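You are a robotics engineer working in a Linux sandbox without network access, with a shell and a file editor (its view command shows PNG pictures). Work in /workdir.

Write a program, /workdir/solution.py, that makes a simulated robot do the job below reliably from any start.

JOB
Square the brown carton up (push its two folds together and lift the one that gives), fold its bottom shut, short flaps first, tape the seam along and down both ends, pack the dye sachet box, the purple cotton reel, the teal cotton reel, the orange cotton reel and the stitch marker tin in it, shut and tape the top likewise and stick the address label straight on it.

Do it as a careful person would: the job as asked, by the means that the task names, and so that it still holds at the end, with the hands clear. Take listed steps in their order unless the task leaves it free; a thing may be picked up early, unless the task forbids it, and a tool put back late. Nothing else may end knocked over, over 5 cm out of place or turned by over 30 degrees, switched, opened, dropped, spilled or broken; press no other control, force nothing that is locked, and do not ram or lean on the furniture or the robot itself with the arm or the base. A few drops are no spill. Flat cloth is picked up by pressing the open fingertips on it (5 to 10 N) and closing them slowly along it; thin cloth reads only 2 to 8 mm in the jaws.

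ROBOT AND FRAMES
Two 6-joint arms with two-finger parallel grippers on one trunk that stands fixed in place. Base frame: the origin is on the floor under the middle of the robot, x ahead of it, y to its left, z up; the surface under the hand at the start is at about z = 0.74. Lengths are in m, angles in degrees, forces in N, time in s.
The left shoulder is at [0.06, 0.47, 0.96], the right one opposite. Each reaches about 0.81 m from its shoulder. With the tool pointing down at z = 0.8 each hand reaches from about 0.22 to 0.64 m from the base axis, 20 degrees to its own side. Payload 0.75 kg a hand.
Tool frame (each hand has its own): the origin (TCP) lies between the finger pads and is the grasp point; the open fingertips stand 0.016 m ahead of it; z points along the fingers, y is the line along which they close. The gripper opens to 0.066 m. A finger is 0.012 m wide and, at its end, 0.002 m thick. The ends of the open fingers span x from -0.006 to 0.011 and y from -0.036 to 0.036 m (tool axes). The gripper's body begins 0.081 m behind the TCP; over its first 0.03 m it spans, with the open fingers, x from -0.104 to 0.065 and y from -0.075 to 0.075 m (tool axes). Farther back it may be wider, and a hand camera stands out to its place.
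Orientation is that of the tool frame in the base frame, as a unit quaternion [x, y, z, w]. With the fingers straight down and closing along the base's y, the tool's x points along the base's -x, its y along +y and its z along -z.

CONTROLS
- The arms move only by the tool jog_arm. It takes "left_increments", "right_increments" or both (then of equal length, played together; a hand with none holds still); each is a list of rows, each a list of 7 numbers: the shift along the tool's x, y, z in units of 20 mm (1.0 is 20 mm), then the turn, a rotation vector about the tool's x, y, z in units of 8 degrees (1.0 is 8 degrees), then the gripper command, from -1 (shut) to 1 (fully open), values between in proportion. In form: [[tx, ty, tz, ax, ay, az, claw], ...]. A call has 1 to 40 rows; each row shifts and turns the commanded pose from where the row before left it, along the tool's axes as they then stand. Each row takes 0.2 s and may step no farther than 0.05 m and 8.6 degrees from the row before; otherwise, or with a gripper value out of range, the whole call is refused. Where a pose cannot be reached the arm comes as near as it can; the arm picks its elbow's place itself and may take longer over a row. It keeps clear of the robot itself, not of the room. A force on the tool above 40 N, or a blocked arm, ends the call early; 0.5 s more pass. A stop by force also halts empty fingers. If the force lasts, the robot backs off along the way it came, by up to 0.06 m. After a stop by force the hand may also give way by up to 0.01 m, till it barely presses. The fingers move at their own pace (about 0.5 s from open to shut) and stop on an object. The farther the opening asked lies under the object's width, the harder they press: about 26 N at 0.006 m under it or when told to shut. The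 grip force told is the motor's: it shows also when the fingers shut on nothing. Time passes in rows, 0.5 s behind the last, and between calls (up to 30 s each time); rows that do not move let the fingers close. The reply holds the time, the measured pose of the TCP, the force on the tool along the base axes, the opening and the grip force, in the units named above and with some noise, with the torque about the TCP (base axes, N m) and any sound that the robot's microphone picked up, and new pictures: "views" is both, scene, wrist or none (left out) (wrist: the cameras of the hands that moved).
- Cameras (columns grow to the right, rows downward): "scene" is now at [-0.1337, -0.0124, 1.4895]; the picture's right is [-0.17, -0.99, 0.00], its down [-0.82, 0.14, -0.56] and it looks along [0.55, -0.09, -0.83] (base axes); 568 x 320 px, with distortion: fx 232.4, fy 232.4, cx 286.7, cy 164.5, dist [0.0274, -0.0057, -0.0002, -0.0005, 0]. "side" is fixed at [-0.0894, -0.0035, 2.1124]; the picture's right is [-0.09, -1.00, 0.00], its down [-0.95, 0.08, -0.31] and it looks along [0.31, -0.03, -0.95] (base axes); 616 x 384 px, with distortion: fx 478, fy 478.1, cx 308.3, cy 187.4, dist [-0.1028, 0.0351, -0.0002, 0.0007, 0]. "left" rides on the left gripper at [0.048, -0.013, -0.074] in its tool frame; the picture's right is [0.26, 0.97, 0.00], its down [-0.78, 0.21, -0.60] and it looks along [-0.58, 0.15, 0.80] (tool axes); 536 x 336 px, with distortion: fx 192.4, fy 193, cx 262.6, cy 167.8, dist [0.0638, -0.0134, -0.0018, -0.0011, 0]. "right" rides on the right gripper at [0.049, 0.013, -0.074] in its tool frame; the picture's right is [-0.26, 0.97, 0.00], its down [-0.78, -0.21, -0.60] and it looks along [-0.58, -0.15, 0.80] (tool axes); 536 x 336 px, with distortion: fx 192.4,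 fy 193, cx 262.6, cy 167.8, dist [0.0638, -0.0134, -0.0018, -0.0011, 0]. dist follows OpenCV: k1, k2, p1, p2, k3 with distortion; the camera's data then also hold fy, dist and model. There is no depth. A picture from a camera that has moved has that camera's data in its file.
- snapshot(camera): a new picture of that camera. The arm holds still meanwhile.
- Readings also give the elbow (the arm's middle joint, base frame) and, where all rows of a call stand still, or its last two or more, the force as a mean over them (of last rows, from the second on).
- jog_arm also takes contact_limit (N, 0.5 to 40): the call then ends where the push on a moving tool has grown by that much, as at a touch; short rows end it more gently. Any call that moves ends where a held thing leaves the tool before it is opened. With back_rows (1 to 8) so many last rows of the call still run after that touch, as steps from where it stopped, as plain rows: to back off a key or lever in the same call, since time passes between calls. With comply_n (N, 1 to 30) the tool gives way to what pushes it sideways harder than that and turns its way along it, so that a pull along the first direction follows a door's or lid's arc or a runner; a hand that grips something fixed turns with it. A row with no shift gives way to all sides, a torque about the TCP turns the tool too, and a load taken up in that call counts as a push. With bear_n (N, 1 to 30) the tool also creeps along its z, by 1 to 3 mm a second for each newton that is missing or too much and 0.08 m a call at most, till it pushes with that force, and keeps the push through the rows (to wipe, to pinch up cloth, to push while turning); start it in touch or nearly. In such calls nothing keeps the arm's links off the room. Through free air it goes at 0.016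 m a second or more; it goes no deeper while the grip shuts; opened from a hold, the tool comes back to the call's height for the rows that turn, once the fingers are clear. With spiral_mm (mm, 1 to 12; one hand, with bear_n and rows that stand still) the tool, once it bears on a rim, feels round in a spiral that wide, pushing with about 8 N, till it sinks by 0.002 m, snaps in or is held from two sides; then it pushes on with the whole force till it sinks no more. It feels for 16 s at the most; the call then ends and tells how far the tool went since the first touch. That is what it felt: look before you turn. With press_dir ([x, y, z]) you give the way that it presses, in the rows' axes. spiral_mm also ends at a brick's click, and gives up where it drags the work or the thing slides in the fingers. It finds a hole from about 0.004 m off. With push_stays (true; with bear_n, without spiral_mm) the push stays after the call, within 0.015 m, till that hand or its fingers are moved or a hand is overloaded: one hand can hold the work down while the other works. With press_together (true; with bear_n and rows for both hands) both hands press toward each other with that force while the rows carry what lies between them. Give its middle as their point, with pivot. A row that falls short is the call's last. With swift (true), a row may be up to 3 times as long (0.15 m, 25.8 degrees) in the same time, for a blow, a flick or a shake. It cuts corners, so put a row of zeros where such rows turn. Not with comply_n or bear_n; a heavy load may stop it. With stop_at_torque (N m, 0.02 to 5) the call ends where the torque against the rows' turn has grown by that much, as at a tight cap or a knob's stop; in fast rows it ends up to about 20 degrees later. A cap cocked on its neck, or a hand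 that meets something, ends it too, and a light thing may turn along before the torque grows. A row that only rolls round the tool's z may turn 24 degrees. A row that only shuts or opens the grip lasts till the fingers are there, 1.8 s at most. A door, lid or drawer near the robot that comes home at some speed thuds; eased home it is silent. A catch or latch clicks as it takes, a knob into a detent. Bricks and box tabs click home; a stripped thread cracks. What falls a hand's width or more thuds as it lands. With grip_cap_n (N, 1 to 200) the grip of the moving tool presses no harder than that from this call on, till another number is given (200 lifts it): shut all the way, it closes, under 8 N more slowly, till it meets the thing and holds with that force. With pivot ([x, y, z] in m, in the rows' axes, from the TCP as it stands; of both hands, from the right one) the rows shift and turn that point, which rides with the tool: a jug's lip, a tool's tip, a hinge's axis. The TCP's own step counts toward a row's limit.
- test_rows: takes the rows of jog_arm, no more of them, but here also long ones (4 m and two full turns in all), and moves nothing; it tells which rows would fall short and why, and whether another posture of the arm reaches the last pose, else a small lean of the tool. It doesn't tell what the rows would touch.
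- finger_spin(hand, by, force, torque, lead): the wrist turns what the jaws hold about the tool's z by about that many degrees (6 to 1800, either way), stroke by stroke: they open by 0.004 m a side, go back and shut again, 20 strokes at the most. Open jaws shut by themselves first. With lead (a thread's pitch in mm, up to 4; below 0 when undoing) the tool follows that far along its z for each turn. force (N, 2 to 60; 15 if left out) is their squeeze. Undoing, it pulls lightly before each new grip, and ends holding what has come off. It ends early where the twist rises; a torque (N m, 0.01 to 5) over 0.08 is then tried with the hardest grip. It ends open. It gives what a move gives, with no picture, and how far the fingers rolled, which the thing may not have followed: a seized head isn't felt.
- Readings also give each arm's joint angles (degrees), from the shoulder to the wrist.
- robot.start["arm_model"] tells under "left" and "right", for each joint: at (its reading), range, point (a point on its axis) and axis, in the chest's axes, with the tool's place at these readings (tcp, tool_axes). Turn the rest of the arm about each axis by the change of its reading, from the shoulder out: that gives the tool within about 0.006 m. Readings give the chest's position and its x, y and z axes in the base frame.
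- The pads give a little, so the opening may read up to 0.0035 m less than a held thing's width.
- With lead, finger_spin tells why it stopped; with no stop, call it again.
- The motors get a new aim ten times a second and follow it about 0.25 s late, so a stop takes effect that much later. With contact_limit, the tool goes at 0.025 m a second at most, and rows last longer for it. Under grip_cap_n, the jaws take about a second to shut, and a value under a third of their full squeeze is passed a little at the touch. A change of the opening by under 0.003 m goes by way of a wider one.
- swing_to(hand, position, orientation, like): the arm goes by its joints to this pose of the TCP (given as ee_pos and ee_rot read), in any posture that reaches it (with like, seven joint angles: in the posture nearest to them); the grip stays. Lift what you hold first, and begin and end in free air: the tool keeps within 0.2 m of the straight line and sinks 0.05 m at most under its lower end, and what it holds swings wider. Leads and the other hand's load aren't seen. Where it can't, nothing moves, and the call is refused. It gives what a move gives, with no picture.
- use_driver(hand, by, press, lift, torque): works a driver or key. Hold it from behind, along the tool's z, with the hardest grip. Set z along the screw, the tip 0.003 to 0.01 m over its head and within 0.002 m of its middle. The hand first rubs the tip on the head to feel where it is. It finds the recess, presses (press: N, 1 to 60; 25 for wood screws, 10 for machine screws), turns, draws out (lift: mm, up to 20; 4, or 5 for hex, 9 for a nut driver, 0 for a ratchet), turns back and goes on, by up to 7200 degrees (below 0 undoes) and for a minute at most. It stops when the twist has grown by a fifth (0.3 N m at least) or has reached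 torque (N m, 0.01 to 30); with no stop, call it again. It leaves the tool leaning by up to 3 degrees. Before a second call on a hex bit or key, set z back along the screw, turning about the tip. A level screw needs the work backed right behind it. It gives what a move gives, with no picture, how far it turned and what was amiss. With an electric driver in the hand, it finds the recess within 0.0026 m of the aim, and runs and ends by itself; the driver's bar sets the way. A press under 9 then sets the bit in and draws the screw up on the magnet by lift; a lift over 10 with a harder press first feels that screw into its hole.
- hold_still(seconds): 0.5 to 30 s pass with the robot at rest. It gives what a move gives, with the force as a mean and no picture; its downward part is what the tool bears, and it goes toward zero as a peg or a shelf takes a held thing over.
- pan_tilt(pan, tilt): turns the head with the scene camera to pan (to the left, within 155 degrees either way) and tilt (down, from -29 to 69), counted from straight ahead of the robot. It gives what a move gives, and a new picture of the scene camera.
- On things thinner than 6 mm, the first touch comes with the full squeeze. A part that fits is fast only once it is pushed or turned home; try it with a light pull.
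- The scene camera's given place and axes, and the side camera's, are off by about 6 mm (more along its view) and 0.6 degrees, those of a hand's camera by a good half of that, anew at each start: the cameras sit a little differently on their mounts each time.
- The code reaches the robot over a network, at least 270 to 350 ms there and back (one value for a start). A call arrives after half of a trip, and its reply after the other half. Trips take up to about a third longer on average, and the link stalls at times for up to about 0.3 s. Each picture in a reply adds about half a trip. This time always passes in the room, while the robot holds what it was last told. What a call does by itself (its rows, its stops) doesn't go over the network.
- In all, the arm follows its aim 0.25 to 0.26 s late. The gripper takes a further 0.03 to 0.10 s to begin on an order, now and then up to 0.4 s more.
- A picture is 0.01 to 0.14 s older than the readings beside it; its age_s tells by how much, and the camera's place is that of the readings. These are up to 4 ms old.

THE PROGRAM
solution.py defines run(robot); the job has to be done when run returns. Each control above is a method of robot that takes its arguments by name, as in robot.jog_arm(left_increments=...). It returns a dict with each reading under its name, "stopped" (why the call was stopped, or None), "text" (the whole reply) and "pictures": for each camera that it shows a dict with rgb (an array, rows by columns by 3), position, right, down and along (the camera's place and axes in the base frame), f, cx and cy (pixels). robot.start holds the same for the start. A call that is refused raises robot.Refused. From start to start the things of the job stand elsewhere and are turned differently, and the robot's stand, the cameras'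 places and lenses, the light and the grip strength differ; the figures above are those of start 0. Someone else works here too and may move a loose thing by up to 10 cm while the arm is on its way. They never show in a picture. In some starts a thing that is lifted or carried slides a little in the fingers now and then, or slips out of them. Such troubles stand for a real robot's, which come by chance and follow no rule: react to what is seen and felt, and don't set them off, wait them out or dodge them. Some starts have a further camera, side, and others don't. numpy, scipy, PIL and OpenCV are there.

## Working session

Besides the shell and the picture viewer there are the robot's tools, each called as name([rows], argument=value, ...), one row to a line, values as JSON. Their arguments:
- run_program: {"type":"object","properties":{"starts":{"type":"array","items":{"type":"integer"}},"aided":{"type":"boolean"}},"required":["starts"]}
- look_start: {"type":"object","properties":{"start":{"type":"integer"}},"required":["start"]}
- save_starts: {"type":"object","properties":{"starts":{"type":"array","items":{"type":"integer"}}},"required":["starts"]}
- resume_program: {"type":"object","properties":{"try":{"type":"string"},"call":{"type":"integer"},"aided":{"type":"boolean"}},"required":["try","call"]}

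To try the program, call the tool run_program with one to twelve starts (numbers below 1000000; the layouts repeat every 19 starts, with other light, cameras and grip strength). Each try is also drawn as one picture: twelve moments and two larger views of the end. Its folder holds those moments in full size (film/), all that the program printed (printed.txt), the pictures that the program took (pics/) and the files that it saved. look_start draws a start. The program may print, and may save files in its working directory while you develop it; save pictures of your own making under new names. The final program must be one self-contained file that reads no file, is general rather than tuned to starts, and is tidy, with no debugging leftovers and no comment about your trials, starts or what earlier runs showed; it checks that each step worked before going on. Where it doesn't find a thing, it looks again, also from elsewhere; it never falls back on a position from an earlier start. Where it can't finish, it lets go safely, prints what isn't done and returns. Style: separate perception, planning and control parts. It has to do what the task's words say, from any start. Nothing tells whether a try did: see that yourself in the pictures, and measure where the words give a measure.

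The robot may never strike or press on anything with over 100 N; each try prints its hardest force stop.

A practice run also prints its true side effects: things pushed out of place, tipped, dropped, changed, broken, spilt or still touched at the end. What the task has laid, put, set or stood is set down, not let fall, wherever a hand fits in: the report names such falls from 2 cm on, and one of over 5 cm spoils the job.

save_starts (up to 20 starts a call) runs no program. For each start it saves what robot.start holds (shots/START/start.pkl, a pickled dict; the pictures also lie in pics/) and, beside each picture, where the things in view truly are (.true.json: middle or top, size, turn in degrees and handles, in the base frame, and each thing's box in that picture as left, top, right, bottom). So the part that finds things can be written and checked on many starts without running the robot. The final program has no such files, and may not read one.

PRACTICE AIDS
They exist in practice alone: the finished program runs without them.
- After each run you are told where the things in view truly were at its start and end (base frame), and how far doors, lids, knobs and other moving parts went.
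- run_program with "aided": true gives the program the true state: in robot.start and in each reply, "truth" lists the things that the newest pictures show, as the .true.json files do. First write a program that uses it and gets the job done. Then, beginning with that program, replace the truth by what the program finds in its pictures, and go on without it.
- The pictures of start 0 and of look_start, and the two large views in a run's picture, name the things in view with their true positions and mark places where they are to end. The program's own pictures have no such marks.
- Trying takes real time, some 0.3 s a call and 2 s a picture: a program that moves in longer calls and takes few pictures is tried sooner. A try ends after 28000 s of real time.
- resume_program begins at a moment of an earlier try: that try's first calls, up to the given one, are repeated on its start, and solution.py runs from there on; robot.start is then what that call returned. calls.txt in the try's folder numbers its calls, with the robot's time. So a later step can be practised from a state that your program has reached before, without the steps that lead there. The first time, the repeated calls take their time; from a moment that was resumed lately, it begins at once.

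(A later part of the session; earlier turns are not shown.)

```bash
cd /workdir; cat dev/src/4_control.py
```

```text
# ======================================================================================
# Control
# ======================================================================================

# The joints are soft: degrees by which they give way under the arm's own weight, under
# friction, and for each newton metre that the tool exerts.
SAG = np.array([0.0, 1.68, 1.8, 5.9, 1.14, 0.0])
FRICTION = np.array([0.16, 0.21, 0.17, 0.17, 0.14, 0.12])
LOAD_FRICTION = np.array([0.0, 0.97, 0.71, 0.0, 1.3, 0.0])
SOFTNESS = np.array([0.74, 0.2, 0.2, 0.7, 0.3, 4.0])

ROW_SHIFT, ROW_TURN, CALL_ROWS = 0.02, 8.0, 40
LONGEST_ROW = (0.048, 8.3)


def lever(axes, points, place, force):
    """The torque about each joint of a force at a place."""
    return np.sum(np.cross(place - points, force) * axes, axis=1)


class Hand:
    """One arm: where it is meant to be, and the command that brings its soft joints there.

    The offsets of its joints hold everywhere. The trim, found by its readings, and the bias,
    found by touch, hold for the work at hand.
    """

    def __init__(self, side):
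        self.side = side
        self.offsets = np.zeros(6)
        self.goal = None
        self.joints = None
        self.commanded = None
        self.sense = np.zeros(6)
        self.trim = np.zeros(6)
        self.bias = np.zeros(3)
        self.load = None

    def yield_of(self, joints, goal):
        """Degrees by which each joint stays behind its command, and its band of friction."""
        pose, axes, points = chain(self.side, joints)
        weight = (1.155 * lever(axes, points, points[2], -Z) * (np.arange(6) < 2)
                  + 0.064 * lever(axes, points, points[3], -Z)
                  + lever(axes, points, points[3] + 0.1 * pose[:3, 2], -Z))
        torque = lever(axes, points, apply(pose, goal.contact), goal.push)
        if self.load is not None:
            torque += lever(axes, points, apply(pose, self.load.centre), self.load.weight * Z)
        return SOFTNESS * torque - SAG * weight, FRICTION + LOAD_FRICTION * np.abs(weight)

    def command(self, goal):
        """Makes a goal the present one and returns the pose to command for it."""
        joints = joints_for(self.side, goal.pose)
        self.sense = np.clip(self.sense + 5 * (joints - self.joints), -1, 1)
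        self.goal, self.joints = goal, joints
        behind, friction = self.yield_of(joints, goal)
        return shift(*self.bias) @ tool_pose(self.side, joints - self.offsets + behind + self.sense * friction + self.trim)


class Arms:
    """Moves both arms along paths of goals, given in true base coordinates."""

    def __init__(self, robot):
        self.robot = robot
        self.reading = robot.start
        self.hands = {side: Hand(side) for side in SIDES}
        self.sounds = []
        for side, hand in self.hands.items():
            hand.goal = Goal(self.pose(side), opening=FULL_OPENING)
            self._adopt_reading(side)

    # ---- Readings

    def read_pose(self, side):
        pose = shift(*self.reading[f"{side}_ee_pos"])
        pose[:3, :3] = Rotation.from_quat(self.reading[f"{side}_ee_rot"]).as_matrix()
        return pose

    def pose(self, side):
        """Where the TCP truly is."""
        hand = self.hands[side]
        return shift(*-hand.bias) @ tool_pose(side, joints_for(side, self.read_pose(side)) + hand.offsets)

    def goal(self, side):
        return self.hands[side].goal

    def opening(self, side):
        return self.reading[f"{side}_opening"]

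    def slack(self):
        """How much nearer to the middle between them the hands are than their goals."""
        return (apart(*(self.goal(side).pose for side in SIDES))[0] - apart(*map(self.pose, SIDES))[0]) / 2

    def snapshot(self, camera):
        """A new picture, and the joint readings of the arm that carries its camera."""
        reply = self.robot.snapshot(camera=camera)
        joints = joints_for(camera, self.read_pose(camera)) if camera in SIDES else None
        return reply["pictures"][camera], joints

    # ---- Moves

    def turn_head(self, pan, tilt):
        self._call(self.robot.pan_tilt, pan=pan, tilt=tilt)

    def wait(self, seconds):
        self._call(self.robot.hold_still, seconds=seconds)

    def swing(self, side, pose):
        """Lets the robot find its own way through free air to a pose."""
        hand = self.hands[side]
        hand.joints, hand.sense, hand.trim = joints_for(side, pose), np.zeros(6), np.zeros(6)
        target = hand.command(Goal(pose, opening=hand.goal.opening))
        self._call(self.robot.swing_to, hand=side, position=origin(target).tolist(),
                   orientation=Rotation.from_matrix(target[:3, :3]).as_quat().tolist(),
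                   like=np.insert(hand.joints, 2, 0.0).tolist())
        hand.commanded = target

    def move(self, pace=BRISK, **paths):
        """Moves one hand or both in straight lines through the given goals or poses."""
        self._play(straight_rows({side: self.goal(side) for side in paths}, {side: goals_of(side, path) for side, path in paths.items()}, pace))

    def travel(self, obstacles, **poses):
        """Moves one hand or both by their joints, round the obstacles and a hand that stays."""
        for side, hand in self.hands.items():
            if side in poses:
                hand.trim, hand.bias = np.zeros(6), np.zeros(3)
            else:
                obstacles = obstacles + hand_bulk(hand.goal.pose) + (hand.load.bulk(hand.goal.pose) if hand.load else [])
        self._play({side: joint_rows(side, self.goal(side), within_reach(side, pose), obstacles, self.hands[side].load)
                    for side, pose in poses.items()})

    def grip(self, rows=4, **openings):
        self._play({side: [replace(self.goal(side), opening=opening)] * rows for side, opening in openings.items()})

    def settle(self, *sides):
        """Trims the commands of hands in free air until they read as being at their goals."""
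        for _ in range(3):
            off = [side for side in sides if apart(self.pose(side), self.goal(side).pose)[0] > 0.0025]
            if not off:
                return
            for side in off:
                hand = self.hands[side]
                error = np.clip(hand.joints - joints_for(side, self.pose(side)), -1.5, 1.5)
                hand.trim += error
                hand.sense = np.where(np.abs(error) > 0.12, np.sign(error), hand.sense)
            self._play({side: [self.goal(side)] * 2 for side in off})

    def touch(self, **goals):
        """Lowers the hands till they stop following, and takes their goals to be at that height."""
        for side in goals:
            self.hands[side].bias = 0.004 * Z
        self.move(GENTLE, **goals)
        free = list(goals)
        for _ in range(8):
            heights = {side: origin(self.read_pose(side))[2] for side in free}
            for side in free:
                self.hands[side].bias -= 0.0025 * Z
            self._play({side: [self.goal(side)] for side in free})
            free = [side for side in free if heights[side] - origin(self.read_pose(side))[2] > 0.001]
            if not free:
                break
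        else:
            raise Failure("the fingers did not meet what they were to touch")
        for side in goals:
            hand = self.hands[side]
            hand.bias = min((hand.bias + origin(self.pose(side)) - origin(hand.goal.pose))[2], 0.006) * Z
        say("      touch", *(f"{side[0]} {1000 * self.hands[side].bias[2]:.1f}" for side in goals))  #DEV

    def _adopt_reading(self, side):
        """Takes the pose that a hand reads as its goal and command."""
        hand = self.hands[side]
        hand.bias = np.zeros(3)
        hand.goal = Goal(self.pose(side), opening=hand.goal.opening)
        hand.joints, hand.commanded = joints_for(side, hand.goal.pose), self.read_pose(side)
        hand.sense, hand.trim = np.zeros(6), np.zeros(6)

    def _call(self, control, **arguments):
        try:
            self.reading = control(**arguments)
        except self.robot.Refused as refusal:
            raise Unreachable(f"the robot refused a move ({refusal})") from refusal
        for line in self.reading["text"].splitlines():
            if line.startswith("heard:"):
                self.sounds += [sound.strip() for sound in line[len("heard:"):].split(",")]

    def _play(self, rows):
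        """Plays one goal per row for each hand, split further where the robot's limits ask for it."""
        for side, goals in rows.items():
            check_path(side, [goal.pose for goal in goals], self.hands[side].joints)
        increments = {side: [] for side in rows}
        for index in range(max(map(len, rows.values()))):
            goals = {side: path[min(index, len(path) - 1)] for side, path in rows.items()}
            spans = {side: (self.hands[side].commanded, self.hands[side].command(goal)) for side, goal in goals.items()}
            parts = int(max(np.max(np.divide(apart(*span), LONGEST_ROW)) for span in spans.values())) + 1
            for side, (start, end) in spans.items():
                stops = [blend(start, end, part / parts) for part in range(parts + 1)]
                for step in (inverse(a) @ b for a, b in itertools.pairwise(stops)):
                    claw = np.clip(2 * goals[side].opening / FULL_OPENING - 1, -1, 1)
                    increments[side].append([*origin(step) / ROW_SHIFT, *twist(step) / ROW_TURN, claw])
                self.hands[side].commanded = end
        for first in range(0, len(increments[next(iter(rows))]), CALL_ROWS):
            self._call(self.robot.jog_arm, **{f"{side}_increments": np.array(table[first:first + CALL_ROWS]).tolist()
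                                              for side, table in increments.items()})
            if self.reading["stopped"] or "out of reach" in self.reading["text"]:
                self._recover()

    def _recover(self):
        """After a move that ended early, makes both hands stay where they are."""
        reason = self.reading["stopped"] or "a pose was out of reach"
        for side in SIDES:
            self._adopt_reading(side)
        for side in SIDES:
            try:
                self.swing(side, self.goal(side).pose)
            except Unreachable:
                self._adopt_reading(side)
        raise Failure(reason.split(";")[0])
```

```bash
cd /workdir; sed -n 298,642p dev/src/3_planning.py
```

```text
    """The open tube shears easily, so it is squeezed lightly, and along a line that tends to square it."""
    grip = turn(X, -90) @ turn(Y, (lying.skew - 90) / 8)
    return turning_over(lying.pose @ grip, standing.pose @ grip, (65, 90), 90, 6)


def turning_upright(bottom_up, upright):
    return turning_over(bottom_up.pose @ shift(z=-0.012), upright.pose @ shift(z=0.012) @ turn(X, 180), (50, 130), 180, 12)


PINCH_OPENING = 0.058


def short_flap_goals(stages):
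    """Straddles both short walls from above.

    A stage gives the rim's frame, how far the middle between the fingertips is inside of and above
    the flap's hinge, and the opening.
    """
    def goal_at(end, rim, inside, height, opening):
        point = (end * (HALF_LENGTH - CARD - inside), 0.01, height)
        return Goal(fingertips(point, sin(10) * Y - cos(10) * Z, -Y), opening=opening).within(rim)
    return both(goal_at, stages)


def short_flap_fold(rim):
    """The inner fingers sweep the flaps in and down; pinched flat to the walls, they stay folded.

    Returns the stages of the approach, the sweep and the pinch.
    """
    sweep = [(-0.03, 0.04), (0, 0.04), (0.02, 0.034), (0.034, 0.018), (0.04, -0.002), (0.032, -0.027)]
    return ([(rim, -0.075, height, PINCH_OPENING) for height in (0.09, 0.04)],
            [(rim, inside - PINCH_OPENING / 2, height, PINCH_OPENING) for inside, height in sweep],
            [(rim, 0.002, -0.027, opening) for opening in (0.05, 0.04, 0.03, 0.02, 0.01, 0, 0, 0)])


def short_flap_carry(rim, goal):
    """Returns the stages that carry the pinched carton to another rim frame, and that let it go there."""
    lifted = [shift(z=0.015) @ frame for frame in [rim] + between(rim, goal, 10)]
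    return ([(frame, 0.002, -0.027, 0) for frame in lifted + [goal]],
            [(goal, 0.002, -0.027, opening) for opening in (0.033, 0.05, 0.05)] + [(goal, 0.002, 0.03, 0.05), (goal, -0.06, 0.04, 0.05)])


FLAP_REACH = 0.057


def long_flap_place(inward, angle, reach):
    """A point in the middle plane of a long flap, and the way that it goes when the flap is folded in."""
    hinge = -(HALF_WIDTH - CARD / 2) * inward - CARD / 2 * Z
    return hinge + reach * (cos(angle) * Z + sin(angle) * inward), cos(angle) * inward - sin(angle) * Z


def long_flap_goals(rim, stages):
    """Pushes both long flaps in with the open fingertips: the left hand the one at +y.

    A stage gives the flaps' angle, the force on them, and how far the fingertips stay off the flaps
    and beyond their usual place on them.
    """
    def goal_at(end, angle, force, gap=0.0, beyond=0.0):
        point, normal = long_flap_place(end * Y, angle, FLAP_REACH + beyond)
        lean = 44 - 12 * end
        pose = fingertips(point - (0.0055 + gap) * normal + 0.6 * end * beyond * X, sin(lean) * end * Y - cos(lean) * Z, -end * Y)
        return Goal(pose, force * normal, FINGERTIP * Z, FULL_OPENING).within(rim)
    return both(goal_at, stages)


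def spreading_goals(rim, stages):
    """Pushes both long flaps out with the shut fingertips, the left hand the one at -y; the stages are as above."""
    def goal_at(end, angle, force, gap=0.0, beyond=0.0):
        point, normal = long_flap_place(-end * Y, angle, FLAP_REACH + beyond)
        pose = fingertips(point + (0.0055 + gap) * normal, -0.2 * end * Y - 0.45 * end * X - Z, -end * Y)
        return Goal(pose, -force * normal, FINGERTIP * Z, 0.0).within(rim)
    return both(goal_at, stages)


def creasing_force(angle, rest=0.0):
    """What it takes to bend a long flap from where it rests to an angle."""
    return 0.008 * min(abs(angle - rest), 8 + 0.39 * abs(angle)) / FLAP_REACH


def long_flap_fold(start):
    """The stages of the approach to flaps that stand at the start angle, of the fold, and of the way back."""
    return ([(start, 0, 0.04, 0.05), (start, 0, 0.02)],
            [(angle, creasing_force(angle, start)) for angle in np.linspace(start, 90, 14)],
            [(angle, creasing_force(max(angle, 45), 45)) for angle in range(83, 20, -10)] + [(20, 0, 0.05, 0.04)])


SPREAD = -37


def long_flap_spread():
    """The like stages for bending the upright flaps out, to make room for the hand that packs."""
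    return ([(0, 0, 0.01, 0.06), (0, 0, 0.01, 0.008)],
            [(angle, creasing_force(angle), 0, 0.008 * (1 + angle / 80)) for angle in np.linspace(0, -80, 11)],
            [(angle, creasing_force(min(angle, -42), -42)) for angle in range(-72, -20, 10)] + [(-22, 0, 0, 0.06)])


# ---- Picking and packing -------------------------------------------------------------

# Where each thing goes: along and across the carton from its middle, the height of what it stands on, and
# the hand's turn and tilt. All keep to the middle, since the short flaps sweep through the ends when they are folded.
SLOTS = {"dye sachet box": (-0.029, -0.031, 0.005, -90, -16), "purple cotton reel": (0.026, -0.043, 0.005, -90, -20),
         "teal cotton reel": (0.022, 0.012, 0.005, 68, -10), "orange cotton reel": (-0.022, 0.043, 0.005, 108, -20),
         "stitch marker tin": (0.0, 0.0275, 0.006 + REEL[2], 90, -12)}
ITEM_LOAD = Load(0.3, np.zeros(3), grid((-0.04, 0.04), (-0.025, 0.025), (0.04,)))


def item_grip(name, tilt, lean=0.0):
    """The TCP's pose in a thing's frame: from above, across its width, tilted about the line between the fingers."""
    return shift(z=max(ITEMS[name][2] - 0.018, 0.01)) @ DOWN @ turn(Y, tilt) @ turn(X, lean) @ shift(z=-FINGERTIP)


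def grasp_turns(name, lying):
    """The turns of the hand at which a thing can be taken."""
    return range(0, 360, 180 if name in TURNS else 90 if lying else 15)


def hover(pose):
    """Where the hand's camera has a thing in view before it is taken."""
    return pose @ shift(z=-HOVER)


def wide_enough(name):
    """The opening with which the fingers go round a thing."""
    return min(ITEMS[name][1] + 0.016, FULL_OPENING)


def grasp_ease(side, pose, opening, obstacles):
    """1 or more where a hand has room enough to come, take a thing and lift it; negative where it cannot."""
    margin = path_margin(side, [hover(pose), pose, shift(z=0.06) @ pose])
    if margin < 0:
        return margin
    hand = hand_points(opening)
    passed = np.vstack([apply(step, hand) for step in (pose, pose @ shift(z=-0.03), hover(pose), shift(z=0.03) @ pose, shift(z=0.06) @ pose)])
    above_table = apply(pose, hand[hand[:, 2] < -0.04])[:, 2].min() - TABLE - 0.006
    return min(min(clearance(passed, obstacles), above_table) / 0.006, margin / 4)


def item_grasp(side, name, place, tilt, obstacles, lying=False):
    """The pose that takes a thing with the most room for a hand and its joints, and its ease."""
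    poses = [place @ turn(Z, yaw) @ item_grip(name, tilt) for yaw in grasp_turns(name, lying)]
    return max(((pose, min(grasp_ease(side, pose, wide_enough(name), obstacles), 4)) for pose in poses),
               key=lambda entry: entry[1] - abs(joints_for(side, entry[0])[5]) / 400)


def slot(carton, name):
    along, across, height, yaw, _ = SLOTS[name]
    return carton.pose @ placed(along, across, height - WALL / 2 - CARD / 2, yaw)


def packing_way(carton, name):
    """The poses that take a thing from above the flaps down to its slot."""
    along, _, height, _, tilt = SLOTS[name]
    pose = slot(carton, name) @ item_grip(name, tilt)
    entry = apply(turn(Z, heading(carton.pose)), (min(0, -0.02 - along), 0, WALL + FLAP + 0.012 - height))
    return [shift(*entry) @ pose, shift(z=0.06) @ pose, pose]


def taking_out(name, place, lying, inside, spot, outside):
    """The ways down to a thing in the carton and to a spot for it on the table; None if there is no room.

    For a reel on its side, lying is its place. The hand may lean sideways to keep off the flaps.
    """
    best, least = None, -0.003
    hand = hand_points(ITEMS[name][1] + 0.012)
    for tilt in TILTS:
        pose, ease = item_grasp("left", name, spot, tilt, outside)
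        for yaw, lean in grid(grasp_turns(name, lying is not None) if ease > 0.5 else (), (0, -7, 7, -14, 14)):
            grasp = (place if lying is None else lying) @ turn(Z, yaw) @ item_grip(name, tilt, lean)
            down = [grasp @ shift(z=-back) for back in (0.18, 0.1, 0.06, 0.03, 0)]
            room = min(clearance(np.vstack([apply(step, hand) for step in down]), inside), 0.008) - abs(lean) / 5000
            if room > least and path_margin("left", down) > 0:
                best, least = (down, [shift(z=0.06) @ pose, pose]), room
    say("      take out room", round(least, 4))  #DEV
    return best


# ---- Taping --------------------------------------------------------------------------
# The right hand draws the gun from the carton's +x end to its -x end.

GUN_WEIGHT, GUN_CENTRE = 4.5, np.array([0.03, 0.0, 0.0])


def handle_grip(slant):
    """The TCP's pose in the gun's frame, the fingers slanted towards the roller."""
    return aimed((-0.055, GUN_HANDLE[1], -0.008), sin(slant) * X - cos(slant) * Z, X)


# Lifted, the gun sinks in the fingers until its handle lies against the hand.
HANGING_GRIP = handle_grip(49)


def gun_ease(poses, obstacles):
    """1 or more where the right arm has room enough on a way, and does not fold up against itself; negative where it cannot go."""
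    joints = np.array([joints_for("right", pose) for pose in poses])
    room = clearance(np.vstack([arm_points("right", row, hand_points()) for row in joints]), obstacles)
    return min(path_margin("right", poses) / 3, (169 - joints[:, 2].max()) / 3, room / 0.012)


def gun_lift(place, obstacles):
    """The way up from a grasp of the lying gun, with the fingers as near to the hanging grip as room allows; None if there is none."""
    for slant, askew in sorted(grid((44, 35, 25, 15, 5), (0, -5, 5, -10, 10, -14, 14)), key=lambda pair: 2 * abs(pair[1]) - pair[0]):
        grip = handle_grip(slant)
        grasp = place @ shift(z=GUN_SIZE[2] / 2) @ placed(*origin(grip), askew) @ shift(*-origin(grip)) @ grip
        upright = [shift(z=height) @ grasp for height in (0.0, 0.04, 0.08, 0.12, 0.17)]
        if gun_ease(upright, obstacles) >= 1:
            way = [grasp]
            for pose in upright[1:]:
                slanted = (pose @ turn(Y, more) for more in np.linspace(44 - slant, 0, 8))
                way.append(next((step for step in slanted if gun_ease(between(way[-1], step, 3), obstacles) >= 1), pose))
            return way
    return None


def gun_swing(place, held, hand, slant, share=1.0):
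    """The poses that hold the gun's handle at held along it while the gun rises about its roller, till it hangs.

    The fingers keep their slant; hand is their turn about the upright. With a share under 1 the roller is dragged.
    """
    level = placed(*origin(place)[:2], TABLE, heading(place))
    fingers = turn(Y, -slant) @ turn(Z, hand) @ DOWN
    reach, height = GUN_SIZE[0] / 2 - held, 0.03 + 0.011 * place[2, 2]
    ends = [apply(turn(Y, angle), (-reach, 0, height)) for angle in range(0, 61, 10)] + [(-0.01, 0, reach + up) for up in (-0.004, 0.035)]
    return [level @ shift(held + share * (x + reach), GUN_HANDLE[1] * place[2, 2], z) @ fingers for x, _, z in ends]


def gun_places(home, table, obstacles):
    """Places with room to lay the hanging gun down and to take it again, those nearest to its home first."""
    places = [home] + places_on(np.arange(0.38, 0.51, 0.03), np.arange(-0.74, -0.39, 0.04), (heading(home), -25, -50))
    room = grid(np.linspace(-0.15, 0.21, 10), (-0.07, 0, 0.07), (0.01, 0.06))
    for place in sorted(places, key=lambda place: np.dot(apart(place, home), (1, 0.001))):
        points = apply(place, room)
        if clearance(points, obstacles) > 0 and points[:, 1].min() > table.corners()[:, 1].min() and gun_lift(place, obstacles):
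            yield place


def laying_anew(fallen, home, table, obstacles):
    """The way that raises a fallen gun by its handle, a better place for it, and the way that lays it there.

    Before it goes down, the fingers swing the roller forward; else it would jam on the table.
    """
    options = [(held, hand, slant, share) for held in (-0.132, -0.105) for share in (0.5, 0.0, 1.0)
               for slant in (0, 15, -15, 30, -30) for hand in (0, 180)]
    eases = [min(gun_ease(gun_swing(fallen, *option), obstacles), 1.5) for option in options]
    held, hand, *_ = option = options[np.argmax(eases)]
    say("      rise", option, round(max(eases), 2))  #DEV
    for place in gun_places(home, table, obstacles) if max(eases) > 0 else ():
        for slant in (15, 0, 30, -15):
            hands = (held, hand + 180 * (fallen[2, 2] < 0))
            fall = gun_swing(place, *hands, slant) + gun_swing(place, *hands, slant - 30)[-1:]
            if gun_ease(fall, obstacles) >= 1:
                say("      fall", origin(place)[:2].round(2), round(heading(place)), slant)  #DEV
                return gun_swing(fallen, *option), place, fall[::-1]
    raise Unreachable("the right hand cannot lay the tape gun down anew")


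def tipping_over(standing, obstacles):
    """The goals that tip over a gun which stands on its edge, to a side where it has room to lie."""
    level = standing @ inverse(ON_EDGE)

    def way(side, hand, tilt):
        fingers = turn(X, side * tilt) @ turn(Z, hand) @ DOWN @ shift(z=-FINGERTIP)
        return [level @ shift(0.03, side * across, up) @ fingers
                for across, up in ((-0.065, 0.19), (-0.065, 0.085), (-0.03, 0.085), (0.04, 0.1), (0.02, 0.19))]

    def merit(option):
        lying = apply(level, grid(np.linspace(-0.15, 0.13, 8), option[0] * np.linspace(0.03, 0.18, 4), (0.03,)))
        return min(gun_ease(way(*option), obstacles), 1) + min(clearance(lying, obstacles) / 0.02, 0.5) - 0.1 * option[0]

    *push, away = way(*max(grid((-1, 1), (90, -90), (20, 0, 35)), key=merit))
    return [Goal(pose, opening=0.04) for pose in push + [away]] + [Goal(away, opening=FULL_OPENING)]


def hanging_load(pose):
    """The gun, hanging by the end of its handle from a hand at a pose."""
    outline = origin(pose) + grid((-0.06, 0.06), (-0.06, 0.06), (-0.29, -0.2, -0.1))
    return Load(GUN_WEIGHT, np.zeros(3), apply(inverse(pose), outline))


def on_fingertips(pose):
    """The pose raised or lowered till the open fingertips touch the table."""
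    return shift(z=TABLE - apply(pose, hand_points())[:, 2].min()) @ pose


def gun_view(place, grasp):
    """Where the hand's camera has the gun in view before it is taken."""
    return shift(*0.04 * place[:3, 0] + 0.15 * Z) @ grasp


def way_off(name, place, grasp):
    """The poses that take the open hand from a thing to where its camera has it in view."""
    if name == "tape gun":
        return [shift(z=0.07) @ grasp, gun_view(place, grasp)]
    return [grasp @ shift(z=-0.04), hover(grasp)]


def gun_load(grip):
    def drum(centre, radius, half, count):
        return np.array([centre + (radius * cos(angle), radius * sin(angle), side)
                         for angle in np.arange(count) * 360 / count for side in (-half, half)])

    outline = np.vstack([grid((-0.15, -0.1), (-0.028, -0.006), (-0.016, 0.016)), drum(GUN_HUB, ROLL_RADIUS, 0.025, 12),
                         drum(GUN_ROLLER, ROLLER_RADIUS, 0.028, 6), [(0.09, -0.052, -0.029)]])
    return Load(GUN_WEIGHT, apply(inverse(grip), GUN_CENTRE), apply(inverse(grip), outline))


def roller_goal(rim, grip, along, height, lean, push=(0.0, 0.0), aside=0.0, slew=0.0):
    """The roller's axle across the seam; the handle leans forward from upright; push is along and up.

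    Slewed, the gun is pushed against the hand's body and cannot swing aside between the fingers.
    """
    gun = shift(along, aside, height) @ turn(Z, slew) @ aimed((0, 0, 0), -Y, sin(lean) * X - cos(lean) * Z) @ shift(*-GUN_ROLLER)
    return Goal(gun @ grip, np.array([push[0], 0, push[1]]), apply(inverse(grip), GUN_ROLLER)).within(rim)


def roller_goals(rim, grip, stages):
    return [roller_goal(rim, grip, *stage) for stage in stages]


TAPE_BESIDE = (0.12, 0.03, 0, (0, 0), -0.16)
TAPE_READY = [(0.145, -0.01, 0, (0, 0), -0.11), (0.145, -0.035, -2)]
TAPE_FAR_WALL = [(0.135, -0.045, -4), (0.128, -0.045, -4, (-9, 0)), (0.128, 0.0, -4, (-9, 0))]
TAPE_FAR_HALF = [(0.127, 0.012, -2, (-5, 0)), (0.122, 0.024, 0, (-1, 0)), (0.086, 0.024, 4), (0.084, 0.015, 6, (-1, -10)),
                 (0.05, 0.015, 12, (-1, -10)), (0.0, 0.015, 15, (-1, -10))]
TAPE_NEAR_HALF = [(-0.115, 0.015, 20, (-1, -10)), (-0.14, 0.012, 26, (0, -3))]
TAPE_NEAR_WALL = [(-0.145, 0.006, 47), (-0.142, 0.002, 56, (0, 0), 0.003, 8), (-0.128, 0.002, 58, (9, -1), 0.003, 8),
                  (-0.128, -0.04, 58, (9, 0), 0.003, 8)]
TAPE_CUT = [(-0.126, -0.048, 38, (12, 0), 0.003, 4)]
TAPE_LEAVE = [(-0.135, -0.05, 40), (-0.15, -0.04, 40), (-0.15, 0.05, 35)]


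def seam_hold(rim, along=-0.075):
    """Holds both long flaps down near the end where the tape finishes."""
    return [press_goal(rim, np.array([along, 0, height]), X, 45, force)
            for height, force in ((0.1, 0), (0.06, 0), (0.0, 16))]


def side_hold(rim):
    """Holds the carton beside the gun's way."""
    return [press_goal(rim, np.array([-0.01, aside, height]), -Y, 50, force)
            for aside, height, force in ((0.09, 0.05, 0), (0.06, 0.015, 0), (0.06, 0.0, 20))]


# ---- The label -----------------------------------------------------------------------
# Its frame has x from the end that stands out of the feeder to the other end.
```

```bash
cd /workdir; sed -n 1,340p dev/src/5_job.py
```

```text
# ======================================================================================
# The job
# ======================================================================================

HEAD = (-10.0, 52.0)
UNSEEN = [block(shift(0.4, 0, TABLE), (1.0, 2.0, 0.14))]
LOW_THINGS = block(shift(0.4, 0, TABLE), (1.0, 2.0, 0.05))
THINGS = ("leaflet", "address label", "tape gun", *sorted(ITEMS, key=lambda name: "reel" not in name))
WIDTHS = {"tape gun": (0.023,), **{name: size[1:] for name, size in ITEMS.items()}}


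@dataclass(frozen=True)
class Hold:
    """What a hand holds, a place for it on the table, and the hand's way down to that place."""
    name: str
    place: np.ndarray
    way: list


class Job:
    """The steps of the job, and what is known of the table."""

    def __init__(self, robot):
        self.arms = Arms(robot)
        self.calibration = Calibration()
        self.table = self.stations = None
        self.carton, self.doubts = None, []
        self.places, self.holds, self.used, self.taken_from = {}, {}, [], {}
        self.gun_grip, self.gun_home, self.gun_returns = HANGING_GRIP, None, 8
        self.label_askew = 0.0

    def steps(self):
        """What each step does, and the step."""
        return [("look round", self.survey), ("square the carton and stand it on its top", self.erect),
                ("fold the bottom's short flaps", lambda: self.fold_short_flaps(self.stations.bottom)),
                ("fold the bottom's long flaps", self.fold_long_flaps), ("tape the bottom", self.tape),
                ("turn the carton upright", self.turn_upright), ("open the top wide", self.spread_long_flaps),
                *((f"pack the {name}", partial(self.pack, name)) for name in ITEMS),
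                ("fold the top's short flaps", lambda: self.fold_short_flaps(self.stations.top)),
                ("fold the top's long flaps", self.fold_long_flaps), ("tape the top", self.tape),
                ("take the label", self.take_label), ("stick the label on", self.lay_label),
                ("smooth the label", self.smooth_label), ("take the hands clear", self.let_go)]

    def persist(self, step, tries=6):
        """Makes room and does a step; where that fails, frees the hands, looks at things afresh and tries again."""
        for attempt in range(tries):
            try:
                if attempt:
                    self.let_go()
                    self.take_stock()
                self.return_gun()
                self.make_room()
                return step()
            except Failure as failure:
                if attempt == tries - 1:
                    raise
                print(f"Trying again: {failure}.")
                say("   @", *(f"{x.name}:{x.lineno}" for x in traceback.extract_tb(failure.__traceback__)[1:4]))  #DEV

    # ---- Getting about

    def obstacles(self, *without):
        if self.stations is None:
            return UNSEEN + [BASE_PLATE]
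        return bulks(self.places, *without) + [BASE_PLATE, *PEDESTALS, self.carton.bulk()]

    def travel(self, **poses):
        self.arms.travel(self.obstacles() + [LOW_THINGS], **poses)

    def approach(self, paths):
        """Takes the hands to the beginning of their paths and along them."""
        self.travel(**{side: path[0].pose for side, path in paths.items()})
        self.arms.grip(rows=2, **{side: path[0].opening for side, path in paths.items()})
        self.arms.move(STEADY, **paths)
        self.arms.settle(*paths)

    def let_go(self):
        """Puts back what the hands hold, and takes them out of the way."""
        arms = self.arms
        for side in [side for side in self.holds if not self.grips(side, self.holds[side].name)]:
            print(f"The {self.holds.pop(side).name} has slipped from the fingers.")
            arms.hands[side].load = None
        low = [side for side in SIDES if clearance(apply(arms.goal(side).pose, hand_points()), self.obstacles()) < 0.03]
        for side in low:
            if arms.hands[side].load is None:
                arms.grip(**{side: max(0.05, arms.goal(side).opening)})
        for side in low:
            for back in (0.015, 0.0):
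                with suppress(Failure):
                    arms.move(STEADY, **{side: shift(z=0.08) @ arms.goal(side).pose @ shift(z=-back)})
                    break
        for side in list(self.holds):
            self.put_back(side)
        for side in SIDES:
            self.travel(**{side: HOME[side]})

    # ---- Looking

    def look(self, camera):
        return self.calibration.correct(Shot(camera, *self.arms.snapshot(camera)))

    def survey(self):
        """Calibrates arms and cameras on the flat carton, finds the things and chooses where to work."""
        arms = self.arms
        for side in SIDES:
            arms.swing(side, HOME[side])
        arms.grip(rows=1, left=FULL_OPENING, right=FULL_OPENING)
        arms.turn_head(*HEAD)
        shots = [self.look("scene")]
        self.calibration.balance(shots)
        flat = search_carton([self.calibration.correct(shots[0])], lying_carton(placed(0.35, -0.1, TABLE, -90)), 0.25, range(-40, 41, 4))
        middle, views = origin(flat.pose), {}
        for side in SIDES:
            beside = np.array([0.38, middle[1] + 0.37 * OUTWARD[side], TABLE])
            poses = calibration_poses(side, middle + 0.04 * OUTWARD[side] * Y)
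            for pose in poses + [lookout(side, beside, [beside + (-0.1, 0, 0.32)], UNSEEN)]:
                arms.travel(UNSEEN, **{side: pose})
                shots.append(self.look(side))
            views[side] = [shots[0], shots[-1]]
            arms.travel(UNSEEN, **{side: HOME[side]})
        self.calibration.balance(shots)
        self.carton, misfits = self.calibration.solve(shots, flat)
        if not confirmed(shots, self.carton, misfits):
            raise Failure("the flat carton is not to be seen")
        for side in SIDES:
            arms.hands[side].offsets = self.calibration.offsets[side]
        self.table = table_top(shots[0])
        y = origin(self.carton.bed())[1]
        for name in THINGS:
            centre, radius = {"leaflet": ((0.55, y - 0.07), 0.15), "tape gun": ((0.42, y - 0.42), 0.2)}.get(name, ((0.38, y + 0.32), 0.3))
            self.notice(name, views["right" if name == "tape gun" else "left"], centre, radius)
        self.seek_missing()
        self.stations = choose_stations(self.carton.bed(), self.places, self.table)
        say("   stations", *((origin(p)[:2], round(heading(p))) for p in (self.carton.bed(), *vars(self.stations).values())))  #DEV

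    def take_stock(self):
        """Finds the carton and the things anew."""
        if self.stations is not None:
            self.observe_carton()
            self.seek_missing()

    def notice(self, name, shots, centre, radius, **options):
        """Notes the place of a thing if the pictures show it."""
        place = find(shots, name, centre, radius, bulks(self.places, name) + [BASE_PLATE, self.carton.bulk()], **options)
        say("   ", name, None if place is None else (origin(place)[:2].round(3).tolist(), round(heading(place))), *find.scores)  #DEV
        if place is not None:
            self.places[name] = place
        return place is not None

    def review(self, shots):
        """Notes the new places of the things that the pictures show to have been moved."""
        for name in [name for name in THINGS[1:] if name in self.places]:
            centre = origin(self.places[name])
            if find(shots, name, centre, 0.012, self.obstacles(name)) is None:
                self.notice(name, shots, centre, 0.13, least=0.62)

    def seek_missing(self):
        for name in THINGS:
            if name not in [*self.places, *self.used] and not (self.seek(name) or self.take_out(name)) and name != "tape gun":
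                raise Failure(f"the {name} is nowhere to be seen")

    def seek(self, name):
        """Looks for a thing all over the table, and returns whether it was found."""
        fallen = name == "tape gun" and self.gun_home is not None
        for side in sorted(SIDES, key=lambda side: (side == "right") != (name in ("tape gun", "leaflet"))):
            for x, y in ((0.42, 0.25), (0.3, 0.1), (0.5, 0.08), (0.3, 0.38), (0.52, 0.38)):
                target = np.array([x, y * OUTWARD[side] - 0.1 * (side == "right"), TABLE])
                eyes = [target + (-back, 0, up) for up in (0.26, 0.32) for back in (0.04, 0.1)]
                with suppress(Failure):
                    self.travel(**{side: lookout(side, target, eyes, self.obstacles(), self.arms.goal(side).pose)})
                if self.notice(name, [self.look(side)], target, 0.2, fallen=fallen):
                    return True
            self.travel(**{side: HOME[side]})
        return False

    def sight(self, name, shot):
        """Finds a thing in a close view, and returns the small motion from its expected place to the true one."""
        expected = self.places.pop(name)
        notice = partial(self.notice, name, [shot], origin(expected))
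        if notice(0.12) or notice(0.01, least=0.2):
            if name in ITEMS and apart(self.places[name], expected)[1] > 90:
                self.places[name] = self.places[name] @ turn(Z, 180)
            distance, angle = apart(self.places[name], expected)
            if distance < 0.012 and angle < 10:
                return self.places[name] @ inverse(expected)
        raise Failure(f"the {name} is not where it was")

    def expect(self, carton, *others):
        """Before the carton is handled: checks that it is still there, and notes what it should and may become."""
        if not covers([self.look("scene")], self.carton):
            say("      before", covers.last)  #DEV
            raise Failure("the carton is not where it was")
        say("      before", covers.last)  #DEV
        self.carton, self.doubts = carton, [*others, self.carton]

    def observe_carton(self):
        """Looks at the carton with all three cameras and updates its model."""
        middle = origin(self.carton.pose)
        for back in (0.06, -0.02):
            eyes = {side: [(middle[0] - back, middle[1] + out * OUTWARD[side], middle[2] + up)
                           for out, up in ((0.2, 0.22), (0.26, 0.24), (0.34, 0.26))] for side in SIDES}
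            shots = self.look_at({side: middle for side in SIDES}, eyes)
            carton = locate_carton(shots, [self.carton, *self.doubts])
            if carton is not None:
                say("   carton", origin(carton.pose), round(heading(carton.pose), 1), round(carton.skew, 1), np.round(carton.upper))  #DEV
                self.carton, self.doubts = carton, []
                self.review(shots)
                return
        raise Failure("the carton is not to be seen as it should be")

    def look_at(self, targets, eyes):
        """Pictures from the head, and from each free hand of its target from one of its eyes."""
        eyes = {side: eyes[side] for side in SIDES if self.arms.hands[side].load is None}
        self.arms.grip(rows=1, **{side: FULL_OPENING for side in eyes})
        self.travel(**{side: lookout(side, targets[side], eyes[side], self.obstacles(), self.arms.goal(side).pose) for side in eyes})
        return [self.look(camera) for camera in (*eyes, "scene")]

    # ---- Loose things

    def grips(self, side, name):
        """Whether the fingers are as far apart as a thing is wide, standing or lying."""
        return any(abs(self.arms.opening(side) - width + 0.0017) < 0.005 for width in WIDTHS[name])

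    def take(self, side, name, load, lift):
        """Closes a hand that is at its grasp, and lifts the thing through the given poses."""
        arms, grasp = self.arms, self.arms.goal(side).pose
        arms.grip(**{side: 0.0})
        place = self.places.pop(name)
        if not self.grips(side, name):
            raise Failure(f"the fingers did not close on the {name}")
        self.holds[side] = Hold(name, place, lift[::-1] + [grasp])
        arms.hands[side].load = load
        arms.move(CAREFUL, **{side: lift})

    def set_down(self, side, way, opening):
        """Lowers what a hand holds along a way, and opens the hand."""
        arms = self.arms
        self.travel(**{side: way[0]})
        arms.move(CAREFUL, **{side: way[1:-1] + [shift(z=0.012) @ way[-1]]})
        arms.hands[side].load = None
        arms.move(GENTLE, **{side: way[-1]})
        if not self.grips(side, self.holds[side].name):
            raise Failure(f"the {self.holds[side].name} is no longer in the hand")
        arms.grip(**{side: opening})
        del self.holds[side]

    def put_back(self, side):
        hold = self.holds[side]
        self.set_down(side, hold.way, wide_enough(hold.name) if hold.name in ITEMS else FULL_OPENING)
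        self.places[hold.name] = hold.place
        self.arms.move(STEADY, **{side: way_off(hold.name, hold.place, hold.way[-1])})
        self.notice(hold.name, [self.look(side)], origin(hold.place), 0.03)

    def pick(self, side, name, tilt):
        arms = self.arms
        grasp, ease = item_grasp(side, name, self.places[name], tilt, self.obstacles(name))
        say("   pick", name, tilt, round(ease, 1), side)  #DEV
        if ease < 0:
            del self.places[name]
            raise Unreachable(f"the {side} hand cannot get at the {name}")
        self.travel(**{side: hover(grasp)})
        arms.grip(rows=1, **{side: FULL_OPENING})
        shot = self.look(side)
        grasp = self.sight(name, shot) @ grasp
        lying = toppled(shot, name, self.places[name])
        if lying is not None:
            grasp, ease = item_grasp(side, name, lying, tilt, self.obstacles(name), lying=True)
            say("   lying", round(heading(lying)), round(ease, 1))  #DEV
            self.travel(**{side: hover(grasp)})
        arms.move(STEADY, **{side: grasp @ shift(z=-0.045)})
        arms.settle(side)
        self.sight(name, self.look(side))
        arms.grip(rows=1, **{side: wide_enough(name)})
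        arms.move(GENTLE, **{side: grasp})
        self.taken_from[name] = self.places[name]
        self.take(side, name, ITEM_LOAD, [shift(z=0.06) @ grasp])

    def take_out(self, name):
        """If a thing has fallen into the open carton, puts it back where it was taken from; returns whether it was there.

        Where the hand cannot get at it, it stays in the carton.
        """
        arms, carton, shots = self.arms, self.carton, []
        if name not in self.taken_from or carton.lower != SHUT:
            return False
        self.travel(right=HOME["right"])
        for along in (-0.04, 0.04):
            eyes = apply(carton.pose, grid((along,), (0, 0.03, -0.03), (0.24, 0.27)))
            self.travel(left=lookout("left", origin(carton.pose), eyes, self.obstacles(), arms.goal("left").pose))
            shots.append(self.look("left"))
        packed = bulks({other: slot(carton, other) for other in self.used})
        place = find_inside(shots, name, carton, packed)
        say("   inside", name, place is not None and (apply(inverse(carton.pose), origin(place)).round(3), round(find.score, 2)))  #DEV
        if place is None:
            return False
        ways = taking_out(name, place, toppled(shots[0], name, place), packed + carton.sides(), self.taken_from[name], self.obstacles())
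        if ways is None:
            print(f"The {name} has fallen into the carton, and cannot be set down afresh.")
            self.used.append(name)
            return True
        down, aside = ways
        self.approach({"left": [Goal(pose, opening=ITEMS[name][1] + 0.012) for pose in down[:-1]]})
        arms.move(GENTLE, left=down[-1])
        self.places[name] = self.taken_from[name]
        self.take("left", name, ITEM_LOAD, [shift(z=0.01) @ down[-1]])
        self.holds["left"] = replace(self.holds["left"], way=aside)
        arms.move(CAREFUL, left=down[-2::-1])
        self.put_back("left")
        return True

    def make_room(self):
        """Moves the things that are in the way of the work, or that could not be taken for packing."""
        for _ in range(3 * len(ITEMS) if self.stations else 0):
            upright = self.carton.lower == SHUT
            open_carton = self.carton if upright else standing_carton(self.stations.pack, SHUT).with_flaps(long=SPREAD)
            busy = self.stations.busy(self.carton.bed() if self.carton.lying else None)
            transfer = Clearing(busy, self.table, self.carton.bulk(), open_carton.bulk()).next_transfer(self.places)
            if transfer is None:
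                return
            name, side = transfer.name, transfer.side
            self.travel(**{other: HOME[other] for other in SIDES if other != side})
            self.pick(side, name, transfer.tilt)
            pose, _ = item_grasp(side, name, transfer.spot, transfer.tilt, self.obstacles())
            self.holds[side] = Hold(name, transfer.spot, [shift(z=0.06) @ pose, pose])
            self.put_back(side)

    def pack(self, name):
        arms = self.arms
        if name not in self.used:
            self.travel(right=HOME["right"])
            self.pick("left", name, SLOTS[name][4])
            way = packing_way(self.carton, name)
            self.set_down("left", way, ITEMS[name][1] + 0.008)
            self.used.append(name)
            arms.move(STEADY, left=way[1])
            arms.move(STEADY, left=Goal(way[0], opening=FULL_OPENING))
            self.look("left")  #DEV
            say("   ", [(t["name"][:6], np.round(apply(inverse(self.carton.pose), np.array(t["centre"])) * 1000 + (0, 0, 52)).astype(int).tolist(), t.get("tilt")) for t in self.arms.robot.last.get("truth", []) if t["name"] in self.used[-1:]])  #DEV
```

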